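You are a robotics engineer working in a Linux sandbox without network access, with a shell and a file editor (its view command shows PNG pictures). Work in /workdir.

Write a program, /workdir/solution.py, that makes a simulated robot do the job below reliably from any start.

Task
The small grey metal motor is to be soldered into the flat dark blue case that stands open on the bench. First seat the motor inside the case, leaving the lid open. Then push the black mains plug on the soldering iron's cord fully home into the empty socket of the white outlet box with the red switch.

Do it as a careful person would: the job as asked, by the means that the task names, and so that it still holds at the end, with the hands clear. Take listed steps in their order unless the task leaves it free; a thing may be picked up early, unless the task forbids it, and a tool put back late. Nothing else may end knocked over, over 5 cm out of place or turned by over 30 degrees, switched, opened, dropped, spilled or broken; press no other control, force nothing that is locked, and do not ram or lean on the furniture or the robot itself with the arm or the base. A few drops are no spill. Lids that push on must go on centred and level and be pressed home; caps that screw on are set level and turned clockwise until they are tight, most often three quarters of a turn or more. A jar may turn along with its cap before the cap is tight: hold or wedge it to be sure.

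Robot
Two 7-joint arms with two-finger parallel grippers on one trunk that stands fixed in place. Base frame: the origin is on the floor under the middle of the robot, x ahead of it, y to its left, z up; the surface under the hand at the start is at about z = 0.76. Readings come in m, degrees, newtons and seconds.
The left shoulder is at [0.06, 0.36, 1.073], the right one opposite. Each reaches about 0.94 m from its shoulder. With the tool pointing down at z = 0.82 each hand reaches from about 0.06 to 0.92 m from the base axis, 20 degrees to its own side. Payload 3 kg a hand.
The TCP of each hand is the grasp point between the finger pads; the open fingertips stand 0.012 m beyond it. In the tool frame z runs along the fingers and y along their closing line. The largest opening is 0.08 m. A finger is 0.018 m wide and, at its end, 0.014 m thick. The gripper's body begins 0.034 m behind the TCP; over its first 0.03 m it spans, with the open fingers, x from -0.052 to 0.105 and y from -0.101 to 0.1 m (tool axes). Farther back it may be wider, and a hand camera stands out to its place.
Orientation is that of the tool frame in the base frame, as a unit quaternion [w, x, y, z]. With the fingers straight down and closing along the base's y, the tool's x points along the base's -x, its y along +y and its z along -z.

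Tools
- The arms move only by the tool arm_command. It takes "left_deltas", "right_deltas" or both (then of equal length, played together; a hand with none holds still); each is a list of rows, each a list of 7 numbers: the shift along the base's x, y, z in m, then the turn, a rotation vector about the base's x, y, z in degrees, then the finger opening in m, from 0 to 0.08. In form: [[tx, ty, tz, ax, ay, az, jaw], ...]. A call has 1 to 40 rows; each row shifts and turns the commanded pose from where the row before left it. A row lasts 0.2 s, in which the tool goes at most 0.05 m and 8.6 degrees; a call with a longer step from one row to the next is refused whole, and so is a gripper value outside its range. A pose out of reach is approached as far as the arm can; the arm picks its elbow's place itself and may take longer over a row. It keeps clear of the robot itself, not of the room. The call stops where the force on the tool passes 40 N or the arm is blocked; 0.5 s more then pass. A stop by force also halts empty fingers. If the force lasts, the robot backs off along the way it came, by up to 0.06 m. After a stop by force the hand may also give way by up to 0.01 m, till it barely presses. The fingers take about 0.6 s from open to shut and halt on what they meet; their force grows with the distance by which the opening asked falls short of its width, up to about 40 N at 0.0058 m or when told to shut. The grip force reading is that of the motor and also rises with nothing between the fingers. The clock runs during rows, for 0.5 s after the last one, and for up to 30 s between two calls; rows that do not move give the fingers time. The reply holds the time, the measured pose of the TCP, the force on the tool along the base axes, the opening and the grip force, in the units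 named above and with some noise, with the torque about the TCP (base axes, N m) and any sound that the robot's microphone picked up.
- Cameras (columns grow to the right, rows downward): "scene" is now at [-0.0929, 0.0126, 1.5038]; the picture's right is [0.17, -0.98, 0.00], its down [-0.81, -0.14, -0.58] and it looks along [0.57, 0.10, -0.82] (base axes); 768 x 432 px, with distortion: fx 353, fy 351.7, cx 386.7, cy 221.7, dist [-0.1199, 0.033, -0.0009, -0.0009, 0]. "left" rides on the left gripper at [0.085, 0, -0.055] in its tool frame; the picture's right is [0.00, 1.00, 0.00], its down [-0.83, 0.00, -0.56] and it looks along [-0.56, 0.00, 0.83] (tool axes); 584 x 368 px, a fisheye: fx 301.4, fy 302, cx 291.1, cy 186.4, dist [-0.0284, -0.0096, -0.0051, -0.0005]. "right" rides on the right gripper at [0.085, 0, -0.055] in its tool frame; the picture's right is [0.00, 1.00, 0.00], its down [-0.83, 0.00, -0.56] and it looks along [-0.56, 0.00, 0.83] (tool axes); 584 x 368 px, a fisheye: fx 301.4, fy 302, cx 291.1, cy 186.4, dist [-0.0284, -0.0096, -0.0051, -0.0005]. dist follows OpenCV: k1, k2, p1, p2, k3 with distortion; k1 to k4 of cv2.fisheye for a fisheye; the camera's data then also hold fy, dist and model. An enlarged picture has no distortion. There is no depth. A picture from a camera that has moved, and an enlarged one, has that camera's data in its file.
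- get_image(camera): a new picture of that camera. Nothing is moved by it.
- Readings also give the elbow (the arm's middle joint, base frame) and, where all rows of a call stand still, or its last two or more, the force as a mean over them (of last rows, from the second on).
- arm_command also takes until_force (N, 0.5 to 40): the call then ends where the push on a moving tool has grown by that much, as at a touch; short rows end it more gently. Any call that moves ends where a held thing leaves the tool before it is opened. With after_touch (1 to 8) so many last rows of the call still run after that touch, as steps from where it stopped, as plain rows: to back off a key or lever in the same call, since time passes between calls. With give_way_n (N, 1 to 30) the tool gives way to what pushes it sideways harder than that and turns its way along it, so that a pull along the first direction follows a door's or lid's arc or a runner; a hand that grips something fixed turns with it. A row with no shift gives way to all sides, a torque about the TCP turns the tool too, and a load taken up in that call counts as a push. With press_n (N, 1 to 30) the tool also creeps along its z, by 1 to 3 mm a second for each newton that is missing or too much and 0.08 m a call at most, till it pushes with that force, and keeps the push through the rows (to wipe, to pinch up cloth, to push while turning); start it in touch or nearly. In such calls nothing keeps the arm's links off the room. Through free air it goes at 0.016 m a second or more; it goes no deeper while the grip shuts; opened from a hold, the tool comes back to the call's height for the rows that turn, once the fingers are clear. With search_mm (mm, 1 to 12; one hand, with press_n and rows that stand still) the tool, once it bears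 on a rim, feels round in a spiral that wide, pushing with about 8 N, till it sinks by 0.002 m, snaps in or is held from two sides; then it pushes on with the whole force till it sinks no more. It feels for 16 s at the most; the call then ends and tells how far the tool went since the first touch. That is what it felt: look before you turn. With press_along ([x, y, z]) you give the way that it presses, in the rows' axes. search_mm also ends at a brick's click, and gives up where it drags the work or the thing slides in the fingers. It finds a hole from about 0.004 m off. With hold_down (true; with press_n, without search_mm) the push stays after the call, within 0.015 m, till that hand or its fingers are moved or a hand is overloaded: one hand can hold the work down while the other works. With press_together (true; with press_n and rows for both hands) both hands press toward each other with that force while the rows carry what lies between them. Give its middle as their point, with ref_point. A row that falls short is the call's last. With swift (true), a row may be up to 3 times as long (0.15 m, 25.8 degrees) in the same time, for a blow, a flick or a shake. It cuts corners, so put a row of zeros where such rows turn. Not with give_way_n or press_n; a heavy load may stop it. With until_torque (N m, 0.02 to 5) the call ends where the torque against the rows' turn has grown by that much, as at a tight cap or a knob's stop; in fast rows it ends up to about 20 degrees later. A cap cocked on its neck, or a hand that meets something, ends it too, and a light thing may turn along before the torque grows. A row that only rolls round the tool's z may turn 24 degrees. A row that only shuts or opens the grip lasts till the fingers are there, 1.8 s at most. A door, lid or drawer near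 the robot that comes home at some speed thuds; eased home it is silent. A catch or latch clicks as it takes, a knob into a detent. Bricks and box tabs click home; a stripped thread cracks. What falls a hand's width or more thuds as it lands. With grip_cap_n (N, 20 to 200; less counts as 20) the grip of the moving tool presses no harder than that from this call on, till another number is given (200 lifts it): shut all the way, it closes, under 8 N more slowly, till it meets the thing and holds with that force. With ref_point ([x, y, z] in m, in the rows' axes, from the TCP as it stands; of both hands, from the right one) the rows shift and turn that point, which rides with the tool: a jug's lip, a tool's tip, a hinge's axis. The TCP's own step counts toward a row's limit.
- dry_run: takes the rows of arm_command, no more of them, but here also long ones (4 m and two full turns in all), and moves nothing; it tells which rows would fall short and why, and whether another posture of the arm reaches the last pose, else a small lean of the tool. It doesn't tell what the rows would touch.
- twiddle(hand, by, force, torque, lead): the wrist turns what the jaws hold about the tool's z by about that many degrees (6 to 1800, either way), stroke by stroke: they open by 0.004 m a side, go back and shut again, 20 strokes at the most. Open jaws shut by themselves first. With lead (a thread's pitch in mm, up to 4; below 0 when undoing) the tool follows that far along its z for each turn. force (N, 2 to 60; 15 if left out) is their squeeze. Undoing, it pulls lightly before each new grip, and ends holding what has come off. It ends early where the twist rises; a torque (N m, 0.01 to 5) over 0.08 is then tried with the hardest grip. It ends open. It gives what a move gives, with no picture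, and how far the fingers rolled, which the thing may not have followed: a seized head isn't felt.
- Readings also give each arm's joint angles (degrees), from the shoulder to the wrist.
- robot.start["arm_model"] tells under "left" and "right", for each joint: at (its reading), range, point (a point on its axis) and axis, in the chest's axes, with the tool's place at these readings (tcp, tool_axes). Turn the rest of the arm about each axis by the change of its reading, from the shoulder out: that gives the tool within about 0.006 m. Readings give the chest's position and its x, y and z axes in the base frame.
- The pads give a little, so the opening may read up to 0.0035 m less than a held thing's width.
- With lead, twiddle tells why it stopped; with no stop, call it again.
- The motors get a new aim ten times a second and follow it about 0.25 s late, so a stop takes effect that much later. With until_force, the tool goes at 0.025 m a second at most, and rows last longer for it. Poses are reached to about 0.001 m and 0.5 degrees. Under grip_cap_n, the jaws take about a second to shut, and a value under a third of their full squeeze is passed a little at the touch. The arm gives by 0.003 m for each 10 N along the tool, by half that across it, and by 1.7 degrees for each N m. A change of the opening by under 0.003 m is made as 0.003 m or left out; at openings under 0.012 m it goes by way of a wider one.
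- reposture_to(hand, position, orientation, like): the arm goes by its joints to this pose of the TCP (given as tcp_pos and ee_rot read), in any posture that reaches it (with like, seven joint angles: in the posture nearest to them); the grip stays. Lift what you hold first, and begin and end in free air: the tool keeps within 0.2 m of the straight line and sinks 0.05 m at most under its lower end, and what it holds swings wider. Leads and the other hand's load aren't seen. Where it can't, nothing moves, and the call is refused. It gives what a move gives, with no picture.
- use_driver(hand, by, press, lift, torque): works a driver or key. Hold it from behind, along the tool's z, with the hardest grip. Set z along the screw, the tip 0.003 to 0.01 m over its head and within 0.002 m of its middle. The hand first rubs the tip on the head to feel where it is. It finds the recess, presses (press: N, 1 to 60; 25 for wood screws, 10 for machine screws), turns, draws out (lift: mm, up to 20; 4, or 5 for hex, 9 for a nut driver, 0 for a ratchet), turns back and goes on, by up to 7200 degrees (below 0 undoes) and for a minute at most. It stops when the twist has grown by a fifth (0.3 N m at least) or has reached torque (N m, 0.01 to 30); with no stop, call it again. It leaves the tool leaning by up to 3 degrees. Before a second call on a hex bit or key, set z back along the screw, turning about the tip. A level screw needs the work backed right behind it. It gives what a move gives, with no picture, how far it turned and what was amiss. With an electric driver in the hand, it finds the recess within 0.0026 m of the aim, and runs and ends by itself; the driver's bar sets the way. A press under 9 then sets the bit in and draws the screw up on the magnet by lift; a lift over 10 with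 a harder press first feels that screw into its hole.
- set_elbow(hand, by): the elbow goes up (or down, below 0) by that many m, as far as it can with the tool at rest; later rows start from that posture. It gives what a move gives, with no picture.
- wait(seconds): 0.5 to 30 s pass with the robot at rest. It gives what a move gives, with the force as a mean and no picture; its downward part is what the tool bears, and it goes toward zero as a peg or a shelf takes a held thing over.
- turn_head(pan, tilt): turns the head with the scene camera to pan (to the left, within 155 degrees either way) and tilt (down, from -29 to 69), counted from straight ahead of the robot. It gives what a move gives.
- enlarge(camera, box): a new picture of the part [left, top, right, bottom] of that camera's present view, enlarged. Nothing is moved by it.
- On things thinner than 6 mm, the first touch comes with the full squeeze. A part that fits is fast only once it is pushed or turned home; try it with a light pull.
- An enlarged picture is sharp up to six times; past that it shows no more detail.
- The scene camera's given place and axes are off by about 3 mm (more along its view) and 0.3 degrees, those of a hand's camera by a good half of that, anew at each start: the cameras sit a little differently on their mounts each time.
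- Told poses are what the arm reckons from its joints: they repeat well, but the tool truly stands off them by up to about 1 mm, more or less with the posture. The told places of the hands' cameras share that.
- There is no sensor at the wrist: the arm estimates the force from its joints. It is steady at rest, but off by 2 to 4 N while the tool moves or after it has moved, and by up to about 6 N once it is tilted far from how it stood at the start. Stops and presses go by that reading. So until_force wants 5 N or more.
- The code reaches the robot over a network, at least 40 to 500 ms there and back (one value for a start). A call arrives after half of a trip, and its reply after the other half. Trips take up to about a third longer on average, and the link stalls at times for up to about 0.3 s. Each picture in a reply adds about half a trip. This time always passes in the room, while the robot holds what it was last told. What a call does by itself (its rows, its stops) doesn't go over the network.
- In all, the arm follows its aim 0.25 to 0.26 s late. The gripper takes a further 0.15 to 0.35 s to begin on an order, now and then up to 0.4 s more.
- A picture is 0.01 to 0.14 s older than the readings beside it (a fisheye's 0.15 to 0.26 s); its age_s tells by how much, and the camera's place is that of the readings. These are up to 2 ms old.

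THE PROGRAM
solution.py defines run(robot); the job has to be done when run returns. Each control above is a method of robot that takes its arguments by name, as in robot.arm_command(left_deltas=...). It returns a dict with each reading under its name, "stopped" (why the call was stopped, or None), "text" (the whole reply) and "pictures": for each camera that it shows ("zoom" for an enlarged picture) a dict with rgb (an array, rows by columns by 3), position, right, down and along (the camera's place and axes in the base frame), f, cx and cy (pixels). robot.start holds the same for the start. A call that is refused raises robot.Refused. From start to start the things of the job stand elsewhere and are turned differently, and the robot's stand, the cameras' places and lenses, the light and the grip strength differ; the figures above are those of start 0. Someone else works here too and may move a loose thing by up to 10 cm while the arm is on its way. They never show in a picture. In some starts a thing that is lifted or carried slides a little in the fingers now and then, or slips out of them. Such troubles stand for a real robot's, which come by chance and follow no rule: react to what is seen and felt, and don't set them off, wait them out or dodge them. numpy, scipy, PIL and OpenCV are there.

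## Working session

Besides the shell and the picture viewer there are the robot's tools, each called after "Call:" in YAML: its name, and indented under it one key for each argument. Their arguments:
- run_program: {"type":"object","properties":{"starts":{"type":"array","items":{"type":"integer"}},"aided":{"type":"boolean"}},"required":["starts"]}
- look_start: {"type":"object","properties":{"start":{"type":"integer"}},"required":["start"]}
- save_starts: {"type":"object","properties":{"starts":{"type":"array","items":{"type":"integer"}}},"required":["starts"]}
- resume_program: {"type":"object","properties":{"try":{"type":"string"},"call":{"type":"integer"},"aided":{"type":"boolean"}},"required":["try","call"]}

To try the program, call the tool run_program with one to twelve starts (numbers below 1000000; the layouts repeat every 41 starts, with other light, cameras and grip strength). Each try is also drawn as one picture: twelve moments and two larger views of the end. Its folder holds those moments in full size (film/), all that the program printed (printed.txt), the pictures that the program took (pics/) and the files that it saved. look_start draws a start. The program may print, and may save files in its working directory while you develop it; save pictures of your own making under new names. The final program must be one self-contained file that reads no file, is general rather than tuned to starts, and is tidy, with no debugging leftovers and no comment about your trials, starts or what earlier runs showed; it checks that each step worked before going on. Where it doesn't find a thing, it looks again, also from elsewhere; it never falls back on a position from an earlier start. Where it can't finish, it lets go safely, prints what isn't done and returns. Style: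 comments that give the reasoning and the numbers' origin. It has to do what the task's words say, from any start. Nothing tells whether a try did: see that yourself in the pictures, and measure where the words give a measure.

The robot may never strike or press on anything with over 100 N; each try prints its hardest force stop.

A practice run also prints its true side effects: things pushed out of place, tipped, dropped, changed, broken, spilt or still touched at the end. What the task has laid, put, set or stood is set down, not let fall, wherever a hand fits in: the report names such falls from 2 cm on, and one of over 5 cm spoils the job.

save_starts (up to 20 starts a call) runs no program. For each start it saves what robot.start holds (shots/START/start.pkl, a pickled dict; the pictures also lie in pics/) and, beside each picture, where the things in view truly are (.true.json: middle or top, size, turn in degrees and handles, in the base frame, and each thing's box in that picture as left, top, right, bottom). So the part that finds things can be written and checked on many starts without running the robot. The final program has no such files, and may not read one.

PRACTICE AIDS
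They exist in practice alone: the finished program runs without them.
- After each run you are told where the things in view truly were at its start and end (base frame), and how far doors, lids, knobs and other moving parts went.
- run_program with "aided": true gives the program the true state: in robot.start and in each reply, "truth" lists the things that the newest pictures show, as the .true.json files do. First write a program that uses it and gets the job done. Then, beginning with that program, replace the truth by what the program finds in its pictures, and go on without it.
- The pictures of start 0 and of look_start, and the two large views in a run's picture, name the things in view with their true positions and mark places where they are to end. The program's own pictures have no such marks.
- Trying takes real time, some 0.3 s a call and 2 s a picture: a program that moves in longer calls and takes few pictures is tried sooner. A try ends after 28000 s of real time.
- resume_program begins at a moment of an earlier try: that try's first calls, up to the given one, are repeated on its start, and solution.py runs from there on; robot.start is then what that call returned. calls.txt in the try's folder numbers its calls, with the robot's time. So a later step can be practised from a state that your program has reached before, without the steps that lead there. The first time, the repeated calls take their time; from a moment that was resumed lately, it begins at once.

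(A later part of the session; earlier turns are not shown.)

```bash
cd /workdir && cat src/d_scene.py
```

```text
# --------------------------------------------------------------- the scene

# How the plug sits in the hand: its pins' tips in the tool frame, from the
# pads, and the hand's pitch at which the pins point straight down.
Held = namedtuple("Held", "tips pitch")

# How far off a first guess may be, and how much of a thing's outline must show.
# A thing matches by 0.67 to 0.98, a dark tool by 0.5 and seldom by up to 0.66.
# The motor in the case is fainter, as it mirrors the blue.
SPREAD = {"case": np.array([0.03, 0.03, 20, 10]),
          "motor": np.array([0.01, 0.01, 0.01, 40, 0.01, 6]),
          "plug": np.array([0.01, 0.01, 0.01, 30, 12, 12])}
SURE_MATCH, GOOD_MATCH, FAIR_MATCH, FAINT_MATCH = 0.72, 0.62, 0.5, 0.3
# The ways to lie, as (roll, tilt): on the pins, leaning, on each face.
POSTURES = {"motor": [(0, 0), (0, 90)],
            "plug": [(0, 0), (0, -50), (0, 30), (0, -90), (90, 0), (-90, 0), (180, 0)]}


def grid(low, high, step, z):
    xs, ys = (np.arange(a, b, step) for a, b in zip(low, high))
    return np.stack(np.meshgrid(xs, ys, [z], indexing="ij"), -1)[:, :, 0]


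def peaks(score, spots, count):
    tops = (score == ndimage.maximum_filter(score, 9)) & (score > 0)
    return spots[tops][np.argsort(-score[tops])[:count]]


def mat_tint(picture):
    """The mat's redness and blueness: it is the bright part of the bench."""
    spots = grid((0.3, -0.3), (0.9, 0.3), 0.005, BENCH)
    colours = np.array([sample_image(picture, image, spots) for image in log_colours(picture["rgb"])])
    return np.median(colours[1:, colours[0] > np.nanpercentile(colours[0], 65)], axis=1).astype(np.float32)


def find_holes(shot, near, reach):
    """The socket (x, y, z, yaw) and the spacing that its two holes seem to have,
    or None. On a map of the plate they are round dark spots 5.4 mm wide."""
    cell = 0.00025
    spots = grid(near[:2] - reach, near[:2] + reach, cell, PLATE_TOP)
    light = np.nan_to_num(shot.at(shot.light, spots), nan=9)
    dark = ndimage.grey_closing(light, round(0.009 / cell) | 1) - light > 0.5
    _, _, boxes, middles = cv2.connectedComponentsWithStats(dark.astype(np.uint8))
    sides, filled = boxes[:, 2:4] * cell, boxes[:, 4] / boxes[:, 2:4].prod(1)
    holes = spots[0, 0, :2] + cell * middles[((sides > 0.0035) & (sides < 0.009)).all(1) & (filled > 0.6), ::-1]
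    for a, b in itertools.permutations(holes, 2):
        if b[1] > a[1] and abs(np.linalg.norm(b - a) - PIN_SPACING) < 0.002:
            return np.r_[(a + b) / 2, PLATE_TOP, bearing(b - a) - 90], np.linalg.norm(b - a)
    return None


class Scene:
    """What the cameras tell of the bench."""

    def __init__(self, rig):
        self.rig, self.tints, self.close_shots = rig, {}, {}
        self.expected = {}      # where the motor and the plug were last seen, put or lost
        self.released_at = {}   # where they were last put or lost, which is surer
        self.first_seen = {}
        self.doubted = []       # places where one of them seemed to be, to no avail
        self.case_doubted = np.full(2, np.inf)
        self.head = self.head_error = None
        self.socket = self.case = self.motor = self.plug = None
        self.cord = self.clutter = np.zeros((0, 3))

    # ---- taking pictures

    def shot(self, camera, picture, target):
        """The task puts a hand's camera some 2 mm off, and the head's 3 mm and
        0.3 degrees. That turn is taken out as soon as it is known."""
        if camera == "scene" and self.head_error is not None:
            picture = dict(picture, **{axis: self.head_error @ picture[axis] for axis in ("right", "down", "along")})
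        if camera not in self.tints:
            self.tints[camera] = mat_tint(picture)
        poses = {hand: self.rig.pose(hand) for hand in SIDE}
        hands = [(tool_point(pose), tool_axes(pose), hand_boxes(self.rig.gap(hand))) for hand, pose in poses.items()]
        return Shot(camera, picture, self.tints[camera], target, hands, 0.004 if camera == "scene" else 0.002)

    def look(self, camera, target):
        return self.shot(camera, self.rig.picture(camera), target)

    def enlarge(self, shot, target, radius):
        """What lies round the target, enlarged; the shot itself if it isn't in it."""
        size, middle = np.array(shot.light.shape[::-1]) - 1, project(shot.picture, target)
        if not ((middle > 0) & (middle < size)).all():
            return shot
        half = np.minimum(max(40, shot.picture["f"] * radius / np.linalg.norm(target - shot.eye)), size / 2)
        middle = np.clip(middle, half, size - half)
        box = np.r_[middle - half, middle + half].astype(int).tolist()
        return self.shot(shot.camera, self.rig.call("enlarge", camera=shot.camera, box=box)["pictures"]["zoom"], target)

    # ---- what is known to stand on the bench

    def at_outlet(self, place):
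        """A point given from the middle of the socket's face, x away from the robot."""
        return self.socket[:3] + np.array(place) @ turn("z", self.socket[3]).T

    def in_case(self, points):
        return off_case(self.case, points) < 0

    def floor(self, points):
        """The height of what lies under the points; at the socket, of the holes' ends."""
        off = np.abs(points[..., :2] - self.socket[:2]).max(-1)
        on_plate = PLATE_TOP - PIN_LENGTH * (off < 0.006)
        return np.where(off < PLATE_HALF, on_plate, BENCH + CASE_FLOOR * self.in_case(points))

    def blocks(self, thing):
        """What may hide a thing; the things are found in this order."""
        blocks = [block(self.at_outlet(OUTLET_MIDDLE), turn("z", self.socket[3]), OUTLET),
                  block(self.at_outlet(UP * -0.008), turn("z", self.socket[3]), np.array([0.08, 0.08, 0.01]))]
        if thing == "case":
            return blocks
        case, axes = self.case, turn("z", self.case[2])
        blocks.append(block(on_lid(case, np.zeros(3)), axes @ turn("y", -case[3]), LID))
        for outward in np.r_[np.eye(3)[:2], -np.eye(3)[:2]]:
            blocks.append(block(on_case(case, (outward + UP) * CASE / 2), axes, CASE * (outward == 0)))
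        for name, size in (("plug", PLUG), ("motor", MOTOR)):
            if thing == name:
                break
            if (pose := getattr(self, name)) is not None:
                blocks.append(block(pose[:3], thing_axes(pose), size))
        return blocks

    def obstacles(self, *extras, lid=True):
        """Points on the case, on the outlet, and on the extras that are named."""
        points = [wall_skin(self.case), self.at_outlet(box_skin(OUTLET, 0.01) + OUTLET_MIDDLE)]
        points += [lid_skin(self.case)] * lid
        for name in extras:
            thing = getattr(self, name)
            if name in ("cord", "clutter"):
                points.append(thing)
            elif thing is not None:
                points.append(thing[:3] + box_skin(PLUG if name == "plug" else MOTOR) @ thing_axes(thing).T)
        return np.concatenate(points)

    # ---- finding things

    def find_socket(self):
        """The switch is red with white round it; the holes lie next to it. The head
        looks at the far part of the bench, and to either side if need be."""
        spots = grid((0.5, -0.6), (1.15, 0.6), 0.003, PLATE_TOP)
        for pan in (0, -20, 20):
            self.rig.call("turn_head", pan=pan, tilt=46)
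            whole = self.look("scene", np.array([0.85, 0, PLATE_TOP]))
            white = (np.abs(whole.cool - 0.27) < 0.15) & (whole.light > np.median(whole.light))
            red, white = (np.nan_to_num(whole.at(image * 1.0, spots)) for image in (whole.red > 0.5, white))
            for switch in peaks(ndimage.gaussian_filter(red, 1.5) * ndimage.gaussian_filter(white, 6), spots, 4):
                found = find_holes(self.enlarge(whole, switch, 0.08), switch, SWITCH_OFFSET + 0.03)
                if found and abs(np.linalg.norm(found[0][:3] - switch) - SWITCH_OFFSET) < 0.015:
                    self.socket, self.head = found[0], whole.eye
                    return
        raise Setback("the outlet isn't to be seen")

    def align_head(self, shots):
        """The hands' cameras place the socket better than the head's, which tells
        how that one is turned."""
        found = [find_holes(self.enlarge(shot, self.socket[:3], 0.05), self.socket, 0.035) for shot in shots]
        if any(found):
            before, self.socket = self.socket, np.mean([holes[0] for holes in found if holes], axis=0)
            sights = unit(np.array([before, self.socket])[:, :3] - self.head)
            self.head_error = Rot.from_rotvec(np.cross(*sights)).as_matrix()

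    def likely_places(self, thing, shots):
        """Where the shots agree on a blot of the thing's colour and size."""
        radius, height = {"case": (0.045, 0.012), "plug": (0.018, 0.026), "motor": (0.011, 0.012)}[thing]
        spots = grid((0.2, -0.5), (self.socket[0] + 0.08, 0.5), 0.003, BENCH)
        spots[..., 2] = height + (BENCH if thing == "case" else self.floor(spots))
        total, views = np.zeros((2, *spots.shape[:2]))
        for shot in shots:
            values = shot.at((shot.cool > 0.5) * 1.0 if thing == "case" else shot.looks[thing], spots)
            seen = np.isfinite(values) & ~shot.hidden(spots, self.blocks(thing))
            total, views = total + np.where(seen, values, 0), views + seen
        inner, outer = (ndimage.gaussian_filter(total / (views + 0.5), share * radius / 0.003) for share in (0.55, 1.3))
        return peaks(inner - outer, spots, 2 if thing == "case" else 8)

    def starts(self, thing, place):
        """Poses to try at a place: each posture at rest there, turned all round."""
        if thing == "case":
            return [np.r_[place[:2], yaw, lid] for lid in (LID_OPEN, 50) for yaw in range(0, 360, 20)]
        poses = np.array([np.r_[place[:2], 0, yaw, posture]
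                          for posture in POSTURES[thing] for yaw in range(0, 360, 45)])
        poses[:, 2] = self.floor(place) - np.concatenate(convex_parts(thing, poses), 1)[..., 2].min(1)
        return poses

    def refit(self, thing, pose, shots, windows):
        floor = None if thing == "case" else self.floor(pose)
        return fit(thing, pose, SPREAD[thing], shots, self.blocks(thing), windows, floor)

    def best_fit(self, thing, starts, shots, windows):
        rough = sorted((self.refit(thing, start, shots, windows) for start in starts), key=Fit.worth)
        return max((self.refit(thing, found.pose, shots, FINE) for found in rough[-5:]), key=Fit.worth)

    def released(self, thing, place):
        self.expected[thing] = self.released_at[thing] = place[:3]

    def doubts(self, pose):
        return sum(spacing(pose, place) < 0.03 for place in self.doubted)

    def merit(self, thing, found):
        """Above 0 if enough of the outline is in view, and enough of that matches.
        More is asked of a single view, and the farther the place is from where the
        thing left the hand: a fall takes it 0.2 m at most."""
        needed = FAIR_MATCH if thing == "case" else GOOD_MATCH
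        if thing in self.released_at:
            needed = FAIR_MATCH + min(0.33, 0.7 * spacing(found.pose, self.released_at[thing]))
        if found.views < 2:
            needed = max(needed, SURE_MATCH)
        if thing == "motor" and self.in_case(found.pose):
            needed = FAINT_MATCH
        if thing != "case":
            needed += 0.05 * self.doubts(found.pose)
        return min(found.match - needed, 10 * (found.seen - 0.06))

    def guesses(self, thing, wide):
        """Places to look at, the most promising first."""
        if thing in self.expected:
            yield np.r_[self.expected[thing][:2], self.floor(self.expected[thing]) + 0.02]
        rough = [max((self.refit(thing, start, wide, COARSE) for start in self.starts(thing, place)[:3]), key=Fit.worth)
                 for place in self.likely_places(thing, wide)]
        for found in sorted(rough, key=lambda found: -self.merit(thing, found))[:4]:
            yield found.pose[:3]

    def find(self, thing, whole, wide):
        """The motor's or the plug's pose from enlarged shots of the guesses, or None."""
        best, pose = 0, None
        for guess in self.guesses(thing, wide):
            close = [self.enlarge(shot, guess, 0.06) for shot in whole]
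            found = self.best_fit(thing, self.starts(thing, guess), close, COARSE)
            if self.merit(thing, found) > best:
                best, pose, self.close_shots[thing] = self.merit(thing, found), found.pose, close
            if best > 0.15:
                break
        if pose is not None:
            self.expected[thing] = pose[:3]
            self.first_seen.setdefault(thing, pose[:3])
        return pose

    def survey(self, plug_wanted):
        """Place everything from the head's and both hands' cameras. Returns the
        name of a thing that is needed and wasn't found, or None."""
        self.close_shots = {}
        middle = np.array([self.socket[0] - 0.3, self.socket[1], BENCH])
        whole = [self.look(hand, middle) for hand in SIDE]
        if self.case is None and self.head_error is None:
            self.align_head(whole)
        whole.append(self.look("scene", middle))
        wide = [*whole[:2], self.enlarge(whole[2], middle, 0.33)]
        starts = [start for place in self.likely_places("case", wide) for start in self.starts("case", place)]
        found = starts and self.best_fit("case", starts, wide, BROAD + COARSE)
        if not found or self.merit("case", found) < 0:
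            return "case"
        inside = "motor" not in self.expected or self.in_case(self.expected["motor"])
        self.case = found.pose
        self.plug = self.find("plug", whole, wide)
        if inside and self.case[3] < 70:
            # The lid now covers the motor's place, so it is looked for once that is up again.
            self.motor = np.r_[on_case(self.case, UP * (CASE_FLOOR + MOTOR_RADIUS)), self.case[2], 0, 0]
            self.expected["motor"] = self.motor[:3]
        else:
            self.motor = self.find("motor", whole, wide)
        self.map_the_rest(wide)
        return "motor" if self.motor is None else "plug" if plug_wanted and self.plug is None else None

    def carve(self, cells, shots, marks, slack):
        """Which cells two shots see marked and none sees clear, give or take the
        slack. Where a known thing is in the line of sight, a shot has no say."""
        known = self.blocks("rest") + [block(on_case(self.case, np.zeros(3)), turn("z", self.case[2]), CASE)]
        widths = [round(2 * slack * shot.looseness / shot.pixel) | 1 for shot in shots]
        values = np.array([shot.at(ndimage.maximum_filter(marked * 1.0, width), cells)
                           for shot, marked, width in zip(shots, marks, widths)])
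        taken = (values > 0.5).sum(0) >= 2
        values = np.where([shot.hidden(2 * cells[taken] - shot.eye, known) for shot in shots], np.nan, values[:, taken])
        taken[taken] = ((values > 0.5).sum(0) >= 2) & ~(values <= 0.5).any(0)
        return taken

    def map_the_rest(self, shots):
        """Clutter is what isn't bench-coloured, stands on the bench and is 15 mm
        wide or more. The cord is what is dark and grey, and lies apart from that."""
        cells = np.stack([grid((0.3, -0.45), (self.socket[0] + 0.2, 0.45), 0.005, BENCH + z)
                          for z in np.arange(0.003, 0.13, 0.007)], 2)
        foreign = [(shot.cool > 0.24) | (np.abs(shot.red - 0.1) > 0.27) | (shot.shade > 0.9) for shot in shots]
        solid = self.carve(cells, shots, foreign, 0.5)
        solid = np.logical_and.accumulate(ndimage.binary_opening(solid, np.ones((3, 3, 1))), axis=2)
        self.clutter = cells[solid & ~ndimage.binary_erosion(solid) & (np.indices(solid.shape).sum(0) % 2 == 0)]
        low, grey = cells[:, :, :6], [(shot.looks["plug"] > 0.22) & (shot.shade > 0.35) for shot in shots]
        beside_clutter = ndimage.binary_dilation(solid[:, :, :1], np.ones((7, 7, 1)))
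        self.cord = low[self.carve(low, shots, grey, 1.2) & ~beside_clutter]

    # ---- looking again

    def moved(self, thing, shot):
        """Whether a shot that has enough of the thing's place in view shows it gone
        or shifted. The case is often seen only in part, and then fits more loosely."""
        known = getattr(self, thing)
        found = self.refit(thing, known, [shot], COARSE)
        before, after = np.concatenate(convex_parts(thing, np.array([known, found.pose])), 1)
        shift = np.linalg.norm(after - before, axis=1).mean()
        if thing == "case":
            return found.seen > 0.25 and (found.match < FAINT_MATCH or (found.match > SURE_MATCH and shift > 0.012))
        return found.seen > 0.04 and (found.match < FAINT_MATCH or shift > 0.008)

    def confirm(self, hand, thing=None):
        """Raise a setback if the hand's camera shows the thing or the case moved. A case
        that seemed moved before, but was found in the same place, isn't doubted again."""
        shot = self.look(hand, self.rig.pose(hand)[:3] - UP * 0.03)
        if thing and self.moved(thing, shot):
            raise Setback(f"the {thing} isn't where it was")
        if spacing(self.case, self.case_doubted) > 0.005 and self.moved("case", shot):
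            self.case_doubted = self.case[:2]
            raise Setback("the case isn't where it was")

    def look_closely(self, hand, thing):
        """Add a close shot from the hand to those that the thing was placed by."""
        known = getattr(self, thing)
        shot = self.enlarge(self.look(hand, known[:3]), known[:3], 0.05)
        found = self.refit(thing, known, [shot], COARSE)
        needed = FAINT_MATCH if self.in_case(known) else FAIR_MATCH
        if found.seen > 0.04 and (found.match < needed or spacing(found.pose, known) > 0.008):
            raise Setback(f"the {thing} isn't where it was")
        self.close_shots[thing].append(shot)
        starts = [known, known + [0, 0, 0, 180, 0, 0]] if thing == "motor" else [known]
        setattr(self, thing, self.best_fit(thing, starts, self.close_shots[thing], COARSE).pose)

    def plug_at_hand(self, hand, starts):
        """The plug's pose as this hand's camera sees it; the other hand's camera,
        from the side, adds the tilt."""
        middle = starts[0][:3]
        shots = [self.enlarge(self.look(camera, middle), middle, 0.05) for camera in (hand, other(hand))]
        shots[0].looseness, shots[1].looseness = 0.0001, 0.004
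        spread, blocks = np.array([0.008, 0.003, 0.008, 2, 2, 15]), self.blocks("plug")
        found = max((fit("plug", start, spread, shots, blocks, COARSE + FINE) for start in starts), key=Fit.worth)
        if found.match < FAINT_MATCH:
            raise Setback("the plug isn't to be seen at the fingers")
        return found.pose

    def held_plug(self, hand):
        """How the plug sits in the hand."""
        pose = self.rig.pose(hand)
        middle = pose[:3] + tool_axes(pose) @ [0.008, 0, 0.004]
        plug = self.plug_at_hand(hand, [np.r_[middle, pose[3], 0, tilt] for tilt in range(-20, 76, 10)])
        pins = thing_axes(plug) @ TIPS
        tilt = np.degrees(np.arctan2(pins @ level(pose[3]), -pins[2]))
        return Held(tool_axes(pose).T @ (plug[:3] + pins - pose[:3]), pose[4] - tilt)

    def place_socket(self, hand):
        """Place the socket anew, in depth too, by the camera that sees the plug in
        the fingers: that camera's own error then drops out. False if it can't."""
        shot = self.enlarge(self.look(hand, self.socket[:3]), self.socket[:3], 0.03)
        if holes := find_holes(shot, self.socket, 0.02):
            self.socket = np.r_[shot.eye + (holes[0][:3] - shot.eye) * PIN_SPACING / holes[1], holes[0][3]]
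        return holes is not None

    def plug_standing(self, depth):
        return np.r_[self.at_outlet(-TIPS - UP * depth), self.socket[3], 0, 0]

    def plug_depth(self, hand):
        """How deep the pins are in the socket."""
        starts = [self.plug_standing(depth) for depth in (0.005, 0.011, 0.017)]
        return self.plug_standing(0)[2] - self.plug_at_hand(hand, starts)[2]

    # ---- what follows from it

    def motor_in_case(self):
        """Lying on the floor, its middle is 15 mm over the bench; on the rim, 22 or more."""
        return self.in_case(self.motor) and self.motor[2] < BENCH + 0.0205

    def plug_by_motor(self):
        """Whether the plug lies within the wide hand's span of the motor."""
        return self.plug is not None and not self.plug_in_socket() and spacing(self.plug, self.motor) < 0.12

    def plug_toppled(self):
        """Whether it has rolled sideways by more than the 25 degrees that the wide hand can follow."""
        return abs(thing_axes(self.plug)[2, 1]) > np.sin(np.radians(25))

    def plug_in_socket(self):
        return self.plug is not None and np.abs(self.plug - self.plug_standing(PIN_LENGTH))[:3].max() < 0.007

    def along_cord(self):
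        """The place 0.18 m along the cord from the plug, traced in steps of 2 cm;
        straight on where it doesn't show."""
        place, heading = self.plug[:2], bearing(-thing_axes(self.plug)[:, 0])
        for _ in range(9):
            ahead = place + 0.03 * level(heading)[:2]
            near = self.cord[np.linalg.norm(self.cord[:, :2] - ahead, axis=1) < 0.025, :2]
            heading = bearing(np.r_[near, [ahead]].mean(0) - place)
            place = place + 0.02 * level(heading)[:2]
        return place

    def cord_bearing(self, pose):
        """The pose's bearing from the case, counted on along the cord. That comes from the
        left, and passes the case in front or behind; from behind it may come right round."""
        angle, offsets = bearing(pose[:2] - self.case[:2]), self.cord[:, :2] - self.case[:2]
        far, off_ahead = np.linalg.norm(offsets, axis=1), np.abs(bearing(offsets))
        if abs(angle) > 135:
            return angle % 360 - 360 * (((far < 0.12) & (off_ahead < 45)).sum() > 6)
        near = off_ahead[far < 0.17]
        return angle + 360 * (angle < 0 and (near > 150).sum() > max(8, (near < 30).sum()))
```

```bash
cd /workdir && awk '{printf "%s:%s:%s ", $1,$2,substr($4,1,3)}' runs/045_start280/calls.txt | cut -c1-6000; echo; ls runs/045_start280/pics | grep png | sed 's/.png//' | tr '\n' ' '; echo; cat dev/build.sh; cat dev/lg.py; ls dev
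```

```text
1:0.1:dry 2:4.3:arm 3:4.5:dry 4:8.4:arm 5:9.9:tur 6:10.1:get 7:10.6:enl 8:11.0:dry 9:14.7:arm 10:14.9:dry 11:19.3:arm 12:19.5:get 13:19.8:get 14:20.1:enl 15:20.5:enl 16:20.9:get 17:21.2:enl 18:25.5:enl 19:25.8:enl 20:26.2:enl 21:29.2:enl 22:29.5:enl 23:29.9:enl 24:31.3:dry 25:35.1:arm 26:35.3:dry 27:39.6:arm 28:50.2:dry 29:53.8:arm 30:54.0:get 31:54.4:enl 32:62.5:dry 33:64.2:arm 34:65.9:arm 35:66.1:get 36:68.5:arm 37:68.7:dry 38:72.4:arm 39:72.6:dry 40:76.9:arm 41:77.2:get 42:77.7:get 43:78.0:get 44:78.4:enl 45:81.7:enl 46:82.0:enl 47:82.3:enl 48:84.8:enl 49:85.2:enl 50:85.5:enl 51:86.9:enl 52:87.2:enl 53:87.5:enl 54:88.8:dry 55:93.1:arm 56:93.3:dry 57:97.0:arm 58:104.7:dry 59:109.2:arm 60:109.4:get 61:109.7:enl 62:117.0:dry 63:119.1:arm 64:120.9:arm 65:121.2:get 66:123.4:arm 67:125.5:arm 68:127.5:arm 69:133.5:arm 70:133.7:get 71:135.9:arm 72:136.1:get 73:139.0:arm 74:140.1:arm 75:142.8:arm 76:143.0:dry 77:151.1:arm 78:151.4:dry 79:155.7:arm 80:155.9:get 81:156.2:get 82:156.6:get 83:157.1:enl 84:159.7:enl 85:160.1:enl 86:160.5:enl 87:162.6:enl 88:162.9:enl 89:163.2:enl 90:164.5:dry 91:168.8:arm 92:169.0:dry 93:172.7:arm 94:173.6:dry 95:181.3:arm 96:181.5:get 97:181.8:enl 98:182.9:dry 99:184.6:arm 100:186.3:arm 101:186.6:get 102:188.6:arm 103:190.4:arm 104:192.3:arm 105:194.9:dry 106:198.2:arm 107:200.7:arm 108:202.0:arm 109:204.3:arm 110:204.6:dry 111:211.3:arm 112:211.6:dry 113:215.9:arm 114:216.2:get 115:216.5:get 116:216.8:get 117:217.1:enl 118:219.7:enl 119:220.0:enl 120:220.3:enl 121:222.4:enl 122:222.7:enl 123:223.1:enl 124:224.4:dry 125:228.7:arm 126:228.9:dry 127:232.7:arm 128:234.6:dry 129:238.6:arm 130:238.9:get 131:239.2:enl 132:241.0:dry 133:242.7:arm 134:244.4:arm 135:244.6:get 136:246.8:arm 137:248.7:arm 138:250.6:arm 139:257.3:arm 140:257.6:get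 141:258.0:dry 142:263.1:arm 143:265.0:arm 144:265.2:get 145:265.6:enl 146:265.9:get 147:266.2:enl 148:266.5:get 149:266.9:enl 150:268.9:arm 151:270.4:arm 152:272.4:arm 153:273.4:arm 154:274.6:arm 155:278.5:arm 156:279.4:arm 157:280.9:arm 158:282.6:arm 159:282.8:get 160:283.1:enl 161:283.4:get 162:283.8:enl 163:285.7:arm 164:286.8:arm 165:288.5:arm 166:289.6:arm 167:290.7:arm 168:294.6:arm 169:295.5:arm 170:296.9:arm 171:298.4:arm 172:298.6:get 173:299.0:enl 174:299.3:get 175:299.7:enl 176:301.6:arm 177:303.2:arm 178:304.7:arm 179:307.4:arm 180:308.3:arm 181:309.7:arm 182:311.2:arm 183:311.5:get 184:311.8:enl 185:312.1:get 186:312.5:enl 187:315.9:arm 188:317.1:arm 189:318.2:arm 190:319.4:arm 191:321.5:arm 192:323.0:arm 193:324.5:arm 194:326.0:arm 195:327.5:arm 196:328.9:arm 197:330.4:arm 198:331.9:arm 199:333.9:arm 200:334.9:arm 201:337.1:arm 202:337.3:dry 203:343.3:arm 204:343.5:dry 205:347.0:arm 206:347.3:get 207:347.6:get 208:347.9:get 209:348.2:enl 210:350.7:enl 211:351.2:enl 212:351.5:enl 213:353.6:enl 214:354.0:enl 215:354.3:enl 216:355.7:enl 217:356.0:enl 218:356.3:enl 219:357.6:dry 220:361.3:arm 221:361.5:dry 222:365.8:arm 223:366.6:dry 224:373.9:arm 225:376.4:arm 226:376.6:get 227:378.7:arm 228:380.0:arm 229:387.7:arm 230:389.0:arm 231:391.8:arm 232:392.0:dry 233:400.6:arm 234:400.8:dry 235:405.2:arm 236:405.4:get 237:405.7:get 238:406.0:get 239:406.4:enl 240:409.0:enl 241:409.3:enl 242:409.6:enl 243:411.7:enl 244:412.1:enl 245:412.4:enl 

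000_left 000_right 000_scene 007_scene 008_zoom 014_left 015_right 016_zoom 017_zoom 018_scene 019_zoom 020_zoom 021_zoom 022_zoom 024_zoom 025_zoom 026_zoom 036_left 037_zoom 042_left 050_left 051_right 052_scene 053_zoom 054_zoom 055_zoom 056_zoom 057_zoom 059_zoom 060_zoom 061_zoom 062_zoom 063_zoom 072_left 073_zoom 078_left 085_left 087_left 097_left 098_right 099_scene 100_zoom 101_zoom 102_zoom 103_zoom 104_zoom 105_zoom 106_zoom 115_left 116_zoom 120_left 136_left 137_right 138_scene 139_zoom 140_zoom 141_zoom 142_zoom 143_zoom 144_zoom 145_zoom 153_left 154_zoom 159_left 165_left 169_left 170_zoom 171_left 172_zoom 173_right 174_zoom 185_left 186_zoom 187_right 188_zoom 199_left 200_zoom 201_right 202_zoom 211_left 212_zoom 213_right 214_zoom 236_left 237_right 238_scene 239_zoom 240_zoom 241_zoom 242_zoom 243_zoom 244_zoom 245_zoom 246_zoom 247_zoom 248_zoom 257_left 268_left 269_right 270_scene 271_zoom 272_zoom 273_zoom 274_zoom 275_zoom 276_zoom 277_zoom 
cd /workdir
cat src/a_head.py src/b_fit.py src/c_rig.py src/d_scene.py src/e_job.py src/f_steps.py > dev/core.py
if [ "$1" = final ]; then grep -v 'self\.note(' dev/core.py | python3 -c "
import sys
s=sys.stdin.read().replace('\n    def note(self, *a):\n        pass\n','')
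sys.stdout.write(s+open('src/g_run.py').read())" > solution.py
else cat dev/core.py dev/logwrap.py > solution.py; fi
python3 -m py_compile solution.py && wc solution.py
import sys,re
# lg.py try from to [what]: compact log
f=sys.argv[1]; a,b=int(sys.argv[2]),int(sys.argv[3]); what=sys.argv[4] if len(sys.argv)>4 else 'P'
n=0
for l in open(f'/workdir/runs/{f}/log.txt').read().replace('\n ',' ').split('\n'):
    m=re.match(r'(\d+) ',l)
    if m: n=int(m.group(1))
    if a<=n<=b:
        if m:
            head,rest=l.split(' M ',1); M,rest=rest.split(' P ',1); P,C=rest.split(' C ',1)
            l=head+(' M'+M if 'M' in what else '')+(' P'+P if 'P' in what else '')+(' C'+C if 'C' in what else C[C.index(')')+1:])
        print(re.sub(r'0\.(\d)',r'.\1',re.sub(r' +',' ',l)).replace(', ',' ').replace('[ ','[').replace(' ]',']')[:230])
aided.py
base.py
build.sh
build_aided.sh
casemoves.py
collect.py
core.py
cores
data.py
dry.py
ds
ed.py
elbow.py
ev.sh
exp1.py
exp2.py
exp3.py
exp4.py
exp5.py
final_030.py
final_042.py
geo.py
harvest.py
kin.py
layouts.pkl
lg.py
logwrap.py
meas1.py
mkstate.py
mock.py
ortho.py
replay.py
setdowns.py
sheet.py
slips.py
src_bak1
src_bak2
state.py
state_031_start34.pkl
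states
stats.py
study.py
study2.py
t1.py
t34.py
t_64.py
t_arm.py
t_cord.py
t_dims.py
t_fit.py
t_fits.py
t_free.py
t_hand.py
t_held.py
t_map.py
t_mem.py
t_motor.py
t_reach.py
t_right.py
t_scene.py
t_shift.py
t_view.py
t_view2.py
v_arm.py
v_hand.py
```

```bash
cd /workdir && cat dev/logwrap.py && bash dev/build.sh && cat src/e_job.py | head -220
```

```text
import pickle, time, traceback
T={}; LOG=open('log.txt','w'); REC=open('rec.pkl','wb'); T0=time.process_time()
def log(*a): print(*a,file=LOG,flush=True)
def r4(x,n=4): return np.round(np.asarray(x,float),n).tolist()
def brief(n):
    t=T.get(n); return t and (t['centre'],t.get('yaw'),t.get('tilt'))
def _pack(r):
    d=dict(r); d['pictures']={k:{**p,'rgb':cv2.imencode('.png',np.asarray(p['rgb']),[cv2.IMWRITE_PNG_COMPRESSION,1])[1]} for k,p in (r.get('pictures') or {}).items()}
    return d
_call=Rig.call
def _c(self,control,**kw):
    try: r=_call(self,control,**kw)
    except Setback as e:
        pickle.dump((control,kw,str(e)),REC); REC.flush(); log('!! refused',e); raise
    self.ncalls=getattr(self,'ncalls',0)+1
    pickle.dump((control,kw,_pack(r)),REC); REC.flush()
    for t in r.get('truth',[]) or []: T[t['name']]=t
    tx=r['text']
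    if control in('arm_command','reposture_to'):
        h=kw.get('hand') or ('left' if 'left_deltas' in kw else 'right')
        log(self.ncalls,r['clock'],h[0],self.pose(h)[:3].round(4),self.pose(h)[3:].round(1),self.load(h)[0],self.gap(h),'M',brief('small motor'),'P',brief('soldering iron plug'),'C',(brief('flat bit case') or (0,0))[:2],T.get('bit case lid',{}).get('now'),(r['stopped'] or '')[:40])
    if control!='dry_run' and ((r.get('stopped') and 'as much as' not in r['stopped']) or 'leant' in tx or 'out of reach' in tx or 'thud' in tx):
        log('!!',self.ncalls,control,[l[:150] for l in tx.split('\n') if not l.startswith(('left_','right_','chest','head','clock')) and 'joints allow' not in l])
    return r
Rig.call=_c
def err(thing,p):
    if p is None: return 'NONE'
    try:
        if thing=='case':
            c=T['flat bit case']; return f"{r4((p[:2]-c['centre'][:2])*1e3,1)} yaw {wrap(p[2]-c['yaw']):.1f} lid {p[3]:.1f}/{T.get('bit case lid',{}).get('now',95)}"
        if thing=='motor':
            m=T['small motor']; return f"{r4((p[:3]+thing_axes(p)[:,0]*.004-m['centre'])*1e3,1)} yaw {wrap(p[3]-m['yaw']):.1f} tilt {p[5]:.0f}/{m.get('tilt')}"
        if thing=='plug':
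            t=T['soldering iron plug']; ax=thing_axes(p); return f"{r4((p[:3]-ax[:,2]*.0095-t['centre'])*1e3,1)} yaw {wrap(p[3]-t['yaw']-90):.1f} tilt {p[4]:.0f},{p[5]:.0f}/{t.get('tilt')}"
        if thing=='socket':
            return f"{r4((p[:3]-np.r_[T['socket']['centre'][:2],PLATE_TOP])*1e3,1)} yaw {p[3]:.1f}"
    except KeyError: return str(r4(p,3))
def wrapm(cls,name,after):
    f=getattr(cls,name)
    def g(s,*a,**k):
        t=time.process_time()
        try: r=f(s,*a,**k)
        except Setback as e:
            log('#',name,[x for x in a if isinstance(x,str)],'SETBACK',e); raise
        m=after(s,r,*a,**k)
        if m: log('#',name,m,f'{time.process_time()-t:.1f}s')
        return r
    setattr(cls,name,g)
wrapm(Scene,'find_socket',lambda s,r:err('socket',s.socket))
wrapm(Scene,'best_fit',lambda s,r,thing,st,shots,w:f"{thing} at {r4(r.pose[:3],3)} match {r.match:.2f} seen {r.seen:.3f} n{len(shots)} err {err(thing,r.pose)}")
wrapm(Scene,'survey',lambda s,r,**k:f"missing {r} socket {err('socket',s.socket)} | M {err('motor',s.motor)} | P {err('plug',s.plug)} | clutter {len(s.clutter)} cord {len(s.cord)}")
wrapm(Scene,'plug_at_hand',lambda s,r,*a:f"{err('plug',r)} match {LASTFIT[0].match:.2f} seen {LASTFIT[0].seen:.3f}")
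wrapm(Scene,'held_plug',lambda s,r,*a:f"tips {r4(r.tips*1e3,1)} pitch {r.pitch:.1f} socket {err('socket',s.socket)}")
wrapm(Scene,'plug_depth',lambda s,r,*a:f"{r*1e3:.1f} true {(.823-T['soldering iron plug']['centre'][2])*1e3 if T else 0:.1f}")
wrapm(Scene,'look_closely',lambda s,r,*a:None)
wrapm(Scene,'confirm',lambda s,r,*a:None)
LASTFIT=[None]; FITS=[]
_fit=fit
def fit(*a,**k):
    r=_fit(*a,**k); FITS.append(r); LASTFIT[0]=max(FITS[-14:],key=Fit.worth); del FITS[:-20]; return r
_refit=Scene.refit
def _rf(s,thing,pose,shots,windows):
    r=_refit(s,thing,pose,shots,windows)
    if len(shots)==1:
        sh=np.concatenate(convex_parts(thing,np.array([pose,r.pose])),1); log('#  check',thing,f"match {r.match:.2f} seen {r.seen:.3f} shift {np.linalg.norm(sh[1]-sh[0],axis=1).mean()*1e3:.1f} known-err {err(thing,pose)}")
    return r
Scene.refit=_rf
def _note(s,what,hand,*a):
    log('  ',what,*[np.round(np.asarray(x,float),4) for x in a])
    if what=='pushed': print(what,T and T['soldering iron plug']['centre'][2],a[0],end='; ')
Job.note=_note
wrapm(Job,'choose',lambda s,p,*a:p and f'{p.hand} {p.cost:.2f} {p.opening} {p.grasp is not None and p.grasp[3:5].round()} {p.legs[-1].route[-1][3:5].round()} aside {p.aside}' or 'none')
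for _n in ('seat_motor','plug_in','open_lid','set_down','survey'): wrapm(Job,_n,lambda s,r,*a:'ended')
def run(robot):
    global J
    pickle.dump(('start',{},_pack(robot.start)),REC)
    for t in robot.start.get('truth',[]): T[t['name']]=t
    try:
        J=Job(robot); J.work()
    except Exception:
        log(traceback.format_exc()); print('CRASH',traceback.format_exc()[-400:])
    log('cpu',round(time.process_time()-T0)); 
  1897  12333 101755 solution.py
# ---------------------------------------------------------------- planning

# A leg is a route, the boxes that travel along it, and the room it must have.
# A plan's first leg leads over the thing, its second down to it and up again.
# One that only moves the thing aside tells at what pitch to let it go.
Leg = namedtuple("Leg", "route boxes least")
Plan = namedtuple("Plan", "cost hand opening legs grasp aside", defaults=[None])
OutletWay = namedtuple("OutletWay", "waiting arc before route")
CLOSE, CLEAR = 0.002, 0.010     # least room next to a thing, and on the way
HOVER = BENCH + 0.15            # the fingertips then pass 4 cm over the lid
CARRY = BENCH + 0.13            # lower, as a thing may slip out
SKIM = BENCH + 0.055            # for the motor, which would bounce far; over all but the lid
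PITCHES = (-30, -20, -10, 0, 15, 30, 45)        # further back, the camera meets the bench
MOTOR_AHEAD = 0.004             # pads off the motor's middle: more room at the lid

# A box in the tool frame round each thing, however it is held, and the gaps that
# the fingers may read on it: its widths, less the 3.5 mm that the pads give.
LOADS = {"motor": np.array([[(-0.022, 0.022), (-0.012, 0.012), (-0.010, 0.020)]]),
         "plug": np.array([[(-0.035, 0.035), (-0.018, 0.018), (-0.015, 0.040)]])}
GAPS = {"motor": (0.017, 0.036), "plug": (0.031, 0.0368)}
# The plug gets the full grip. The motor is light and round, and might shoot out of a hard one.
GRIPS = {"motor": 20, "plug": 200}


def windings(pose, hand):
    """The pose with each count of whole turns that the wrist, helped by the
    arm, might manage; the model has the last word."""
    for turns in range(-2, 3):
        heading = wrap(pose[3]) + 360 * turns
        if -110 < heading * SIDE[hand] < 310:
            yield np.r_[pose[:3], heading, pose[4:]]


def apart(pose, goal):
    """How far two poses differ, 5 degrees counting as 0.01 m."""
    return np.linalg.norm((pose - goal) * [1, 1, 1, 0.002, 0.002, 0.002])


def tightness(room):
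    """The cost of passing close by: nothing from 15 mm on, 1 at a touch."""
    return max(0.0, 1 - room / 0.015)


def way_out(pose, boxes, obstacles, case):
    """The best of a few ways out of a grasp: its room, and two shifts from the
    pose. The first keeps the thing between the fingers until they are past it.
    Leaning away from the lid is preferred near it, as that keeps the cord off it."""
    lid, (_, across, along) = lid_skin(case), tool_axes(pose).T
    away = pose[:3] - lid[np.linalg.norm(lid - pose[:3], axis=1).argmin()]
    ways = [UP, -along, unit(UP + 0.45 * unit(away * [1, 1, 0]))]
    if np.linalg.norm(away) < 0.08:
        ways.reverse()
    choices = []
    for rank, way in enumerate(ways):
        free = 0.03 * unit(way - (way @ across) * across)
        shifts = [0 * free, free / 2, free, free + 0.02 * way, free + 0.04 * way, free + 0.06 * way]
        room = min(hand_room(shifted(pose, shift), boxes, obstacles) for shift in shifts)
        choices.append((min(room, 0.015) - 0.001 * rank, room, free, shifts[-1]))
    return max(choices, key=lambda choice: choice[0])[1:]


def pad_lift(pitch):
    """How high the pads' middle must be for the lowest corner of the 18 mm
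    pads to stay 3 mm over what the thing lies on."""
    angle = np.radians(abs(pitch))
    return 0.009 * (np.cos(angle) + np.sin(angle)) + 0.003


def held_as(tips, pitch):
    """The hold on an upright plug whose tips lie there from the pads."""
    return Held(pitched(pitch).T @ tips, pitch)


def swung(held, pitch):
    """The hold after the plug has swung between the pads to that pitch."""
    return Held(turn("y", held.pitch - pitch) @ held.tips, pitch)
```

Call:
run_program:
  starts: [280,118]
  aided: true

```text
start 280: the program ran to its end; ended at 268 s after 156 calls; force stops 0; side effects: none; picture: runs/046_start280/film.png
truly, at the start (base frame, m): small motor middle [0.475, 0.347, 0.77], turned -59.0 degrees; flat bit case middle [0.751, 0.132, 0.768], turned -64.0 degrees; soldering iron plug middle [0.644, 0.173, 0.781], turned 26.0 degrees; socket middle [0.935, 0.09, 0.79], turned -90.0 degrees; blue bottle cap middle [0.8, -0.245, 0.871], turned -90.0 degrees; white solvent dish middle [0.64, -0.24, 0.777], turned -90.0 degrees; steel parts dish middle [0.72, -0.13, 0.77], turned -90.0 degrees; alcohol bottle middle [0.8, -0.245, 0.818], turned -90.0 degrees; large screwdriver middle [0.76, 0.385, 0.771], turned -15.0 degrees; soldering iron cord middle [0.677, 0.321, 0.767]; spliced stiff wire middle [0.822, -0.144, 0.763], turned -82.0 degrees; bit case lid middle [0.732, 0.171, 0.816], turned to 95.0 degrees (shut 0.0, open 95.0); test lamp middle [0.89, -0.095, 0.784], turned -85.0 degrees; nipper handle middle [0.766, 0.39, 0.778], turned to 29.8 degrees (shut 0.0, open 30.0); wire nippers middle [0.758, 0.437, 0.767], turned 5.0 degrees; small screwdriver middle [0.783, 0.342, 0.767], turned -18.0 degrees
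truly, at the end (base frame, m): small motor middle [0.75, 0.132, 0.775], turned -63.0 degrees; flat bit case middle [0.744, 0.135, 0.768], turned -63.0 degrees; soldering iron plug middle [0.935, 0.09, 0.804], turned -90.0 degrees; socket middle [0.935, 0.09, 0.79], turned -90.0 degrees; blue bottle cap middle [0.8, -0.245, 0.871], turned -90.0 degrees; bit case lid middle [0.724, 0.174, 0.816], turned to 95.0 degrees (shut 0.0, open 95.0); soldering iron cord middle [0.705, 0.308, 0.769]; steel parts dish middle [0.72, -0.13, 0.77], turned -90.0 degrees; large screwdriver middle [0.76, 0.385, 0.771], turned -15.0 degrees; white solvent dish middle [0.64, -0.24, 0.777], turned -90.0 degrees; nipper handle middle [0.766, 0.39, 0.778], turned to 29.8 degrees (shut 0.0, open 30.0); alcohol bottle middle [0.8, -0.245, 0.818], turned -90.0 degrees; small screwdriver middle [0.783, 0.342, 0.767], turned -18.0 degrees; wire nippers middle [0.758, 0.437, 0.767], turned 5.0 degrees; spliced stiff wire middle [0.822, -0.144, 0.763], turned -82.0 degrees; red test probe middle [0.82, 0.418, 0.77], turned -138.0 degrees
truly, parts that move: bit case lid turns from 0 (shut) to 95 (open) degrees: 95 at the start, 95 to 95 on the way, 95 at the end; nipper handle turns from 0 (shut) to 30 (open) degrees: 29.8 at the start, 29.8 to 29.8 on the way, 29.8 at the end; tweezer leaf turns from 0 (shut) to 3 (open) degrees: 3.2 at the start, 3.2 to 3.2 on the way, 3.2 at the end; iron temperature wheel turns from -125 (shut) to 125 (open) degrees: 25 at the start, 25 to 25 on the way, 25 at the end; bench outlet switch turns from -12 (shut) to 12 (open) degrees: -12 at the start, -12 to -12 on the way, -12 at the end; cells drawer slides from 0 (shut) to 105 (open) mm: 0 at the start, 0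 to 0 on the way, 0 at the end; capacitors drawer slides from 0 (shut) to 105 (open) mm: 0 at the start, 0 to 0 on the way, 0 at the end; sleeves drawer slides from 0 (shut) to 105 (open) mm: 0 at the start, 0 to 0 on the way, 0 at the end
pushed 0.804 True; Done.

start 118: the program ran to its end; ended at 416 s after 255 calls; force stops 0; side effects: none; picture: runs/046_start118/film.png
truly, at the start (base frame, m): small motor middle [0.702, 0.054, 0.77], turned 128.0 degrees; flat bit case middle [0.618, 0.149, 0.768], turned -166.0 degrees; soldering iron plug middle [0.733, -0.091, 0.781], turned 103.0 degrees; socket middle [0.885, 0.04, 0.79], turned -90.0 degrees; bit case lid middle [0.661, 0.16, 0.816], turned to 95.0 degrees (shut 0.0, open 95.0); large screwdriver middle [0.71, 0.335, 0.771], turned -15.0 degrees; blue bottle cap middle [0.75, -0.295, 0.871], turned -90.0 degrees; soldering iron cord middle [0.642, 0.255, 0.764]; nipper handle middle [0.715, 0.34, 0.778], turned to 29.8 degrees (shut 0.0, open 30.0); white solvent dish middle [0.59, -0.29, 0.777], turned -90.0 degrees; small screwdriver middle [0.733, 0.292, 0.767], turned -18.0 degrees; wire nippers middle [0.708, 0.387, 0.767], turned 5.0 degrees; steel parts dish middle [0.67, -0.18, 0.77], turned -90.0 degrees; red test probe middle [0.77, 0.369, 0.77], turned -137.0 degrees; alcohol bottle middle [0.75, -0.295, 0.818], turned -90.0 degrees; old toothbrush middle [0.793, 0.354, 0.767], turned -37.0 degrees
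truly, at the end (base frame, m): small motor middle [0.615, 0.148, 0.774], turned 15.0 degrees; flat bit case middle [0.618, 0.149, 0.768], turned -166.0 degrees; soldering iron plug middle [0.885, 0.04, 0.804], turned -90.0 degrees; socket middle [0.885, 0.04, 0.79], turned -90.0 degrees; bit case lid middle [0.661, 0.16, 0.816], turned to 95.0 degrees (shut 0.0, open 95.0); blue bottle cap middle [0.75, -0.295, 0.871], turned -90.0 degrees; soldering iron cord middle [0.644, 0.265, 0.769]; steel parts dish middle [0.67, -0.18, 0.77], turned -90.0 degrees; large screwdriver middle [0.71, 0.335, 0.771], turned -15.0 degrees; white solvent dish middle [0.59, -0.29, 0.777], turned -90.0 degrees; nipper handle middle [0.715, 0.34, 0.778], turned to 29.8 degrees (shut 0.0, open 30.0); alcohol bottle middle [0.75, -0.295, 0.818], turned -90.0 degrees; small screwdriver middle [0.733, 0.292, 0.767], turned -18.0 degrees; wire nippers middle [0.708, 0.387, 0.767], turned 5.0 degrees; spliced stiff wire middle [0.772, -0.194, 0.763], turned -82.0 degrees; red test probe middle [0.77, 0.369, 0.77], turned -137.0 degrees
truly, parts that move: bit case lid turns from 0 (shut) to 95 (open) degrees: 95 at the start, 95 to 95 on the way, 95 at the end; nipper handle turns from 0 (shut) to 30 (open) degrees: 29.8 at the start, 29.8 to 29.8 on the way, 29.8 at the end; tweezer leaf turns from 0 (shut) to 3 (open) degrees: 3.2 at the start, 3.2 to 3.2 on the way, 3.2 at the end; iron temperature wheel turns from -125 (shut) to 125 (open) degrees: 25 at the start, 25 to 25 on the way, 25 at the end; bench outlet switch turns from -12 (shut) to 12 (open) degrees: -12 at the start, -12 to -12 on the way, -12 at the end; cells drawer slides from 0 (shut) to 105 (open) mm: 0 at the start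, 0 to 0 on the way, 0 at the end; capacitors drawer slides from 0 (shut) to 105 (open) mm: 0 at the start, 0 to 0 on the way, 0 at the end; relays drawer slides from 0 (shut) to 105 (open) mm: 0 at the start, 0 to 0 on the way, 0 at the end
Setback: stopped in row 6 (right hand): the held thing left the tool; the commanded pose is now the measured one
Setback: stopped in row 6 (right hand): the held thing left the tool; the commanded pose is now the measured one
Setback: stopped in row 5 (left hand): the held thing left the tool; the commanded pose is now the measured one
pushed 0.804 True; Done.
```

```bash
cd /workdir && cp dev/final_042.py solution.py && cat dev/exp5.py | head -40; python3 - <<'E'
import cv2, numpy as np
d='runs/045_start280/pics/'
names=['100_zoom','139_zoom','165_left','173_right','187_right','201_right','213_right','239_zoom','257_left','271_zoom','275_zoom','276_zoom']
ims=[]
for n in names:
    im=cv2.resize(cv2.imread(d+n+'.png'),(440,300))
    im=np.clip(255*(im/255.)**0.7,0,255).astype(np.uint8)
    cv2.putText(im,n,(5,20),0,0.6,(0,255,255),2); ims.append(im)
cv2.imwrite('/tmp/a.png',np.vstack([np.hstack(ims[i:i+3]) for i in range(0,len(ims),3)]))
E
```

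```text
def run(robot):
    st=pickle.load(open('/workdir/runs/%s/rec.pkl'%RUN,'rb'))[2]
    robot.start['arm_model']=st['arm_model']; robot.start.setdefault('truth',[])
    pickle.dump(('start',{},_pack(robot.start)),REC)
    J=Job(robot); J.rig.heading={'left':90,'right':-90}; J.motor_laid=True
    J.rig.aim={h:J.rig.pose(h) for h in SIDE}
    J.seen.socket=np.array([0.936,0.09,PLATE_TOP,0]); J.seen.head=np.array([-0.09,0,1.5])
    J.case_home=np.array([0.748,0.13,296,95])
    try: J.work()
    except Exception: print('CRASH',traceback.format_exc()[-600:])
```

View /tmp/a.png

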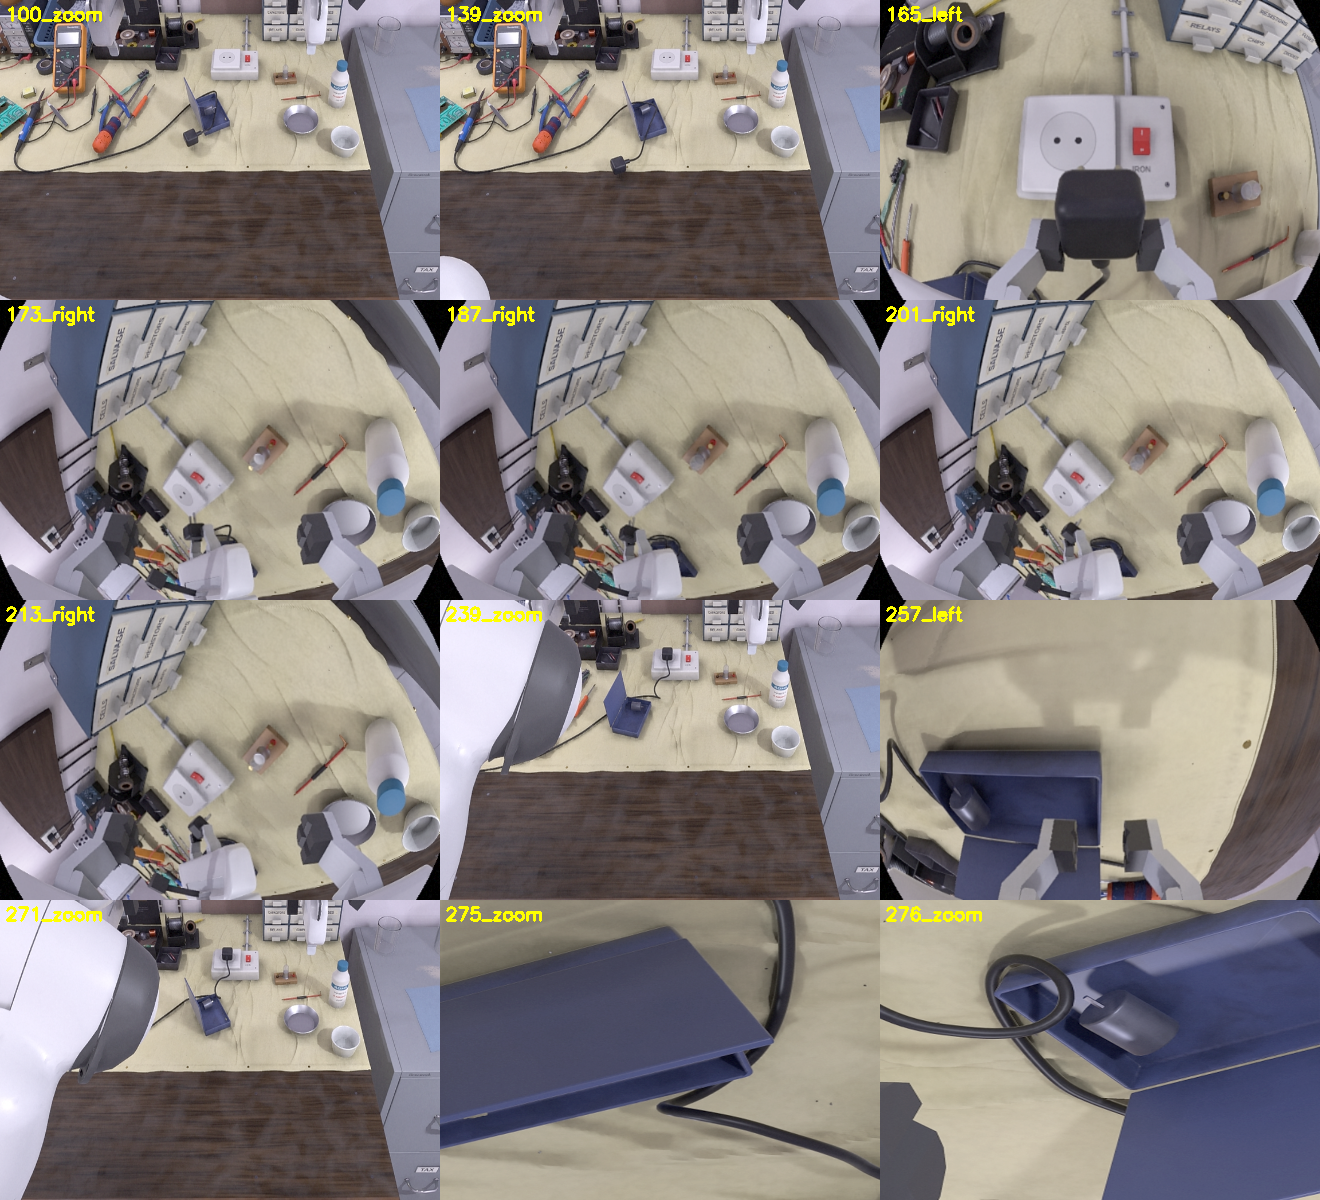

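```bash
cd /workdir && cat > solution.py <<'E'
def run(robot):
    s = robot.start
    print(s["text"][:900])
    print([(t["name"], t["centre"], t.get("yaw"), t.get("now")) for t in s.get("truth", []) if "case" in t["name"]])
E
```

```text
(no output)
```

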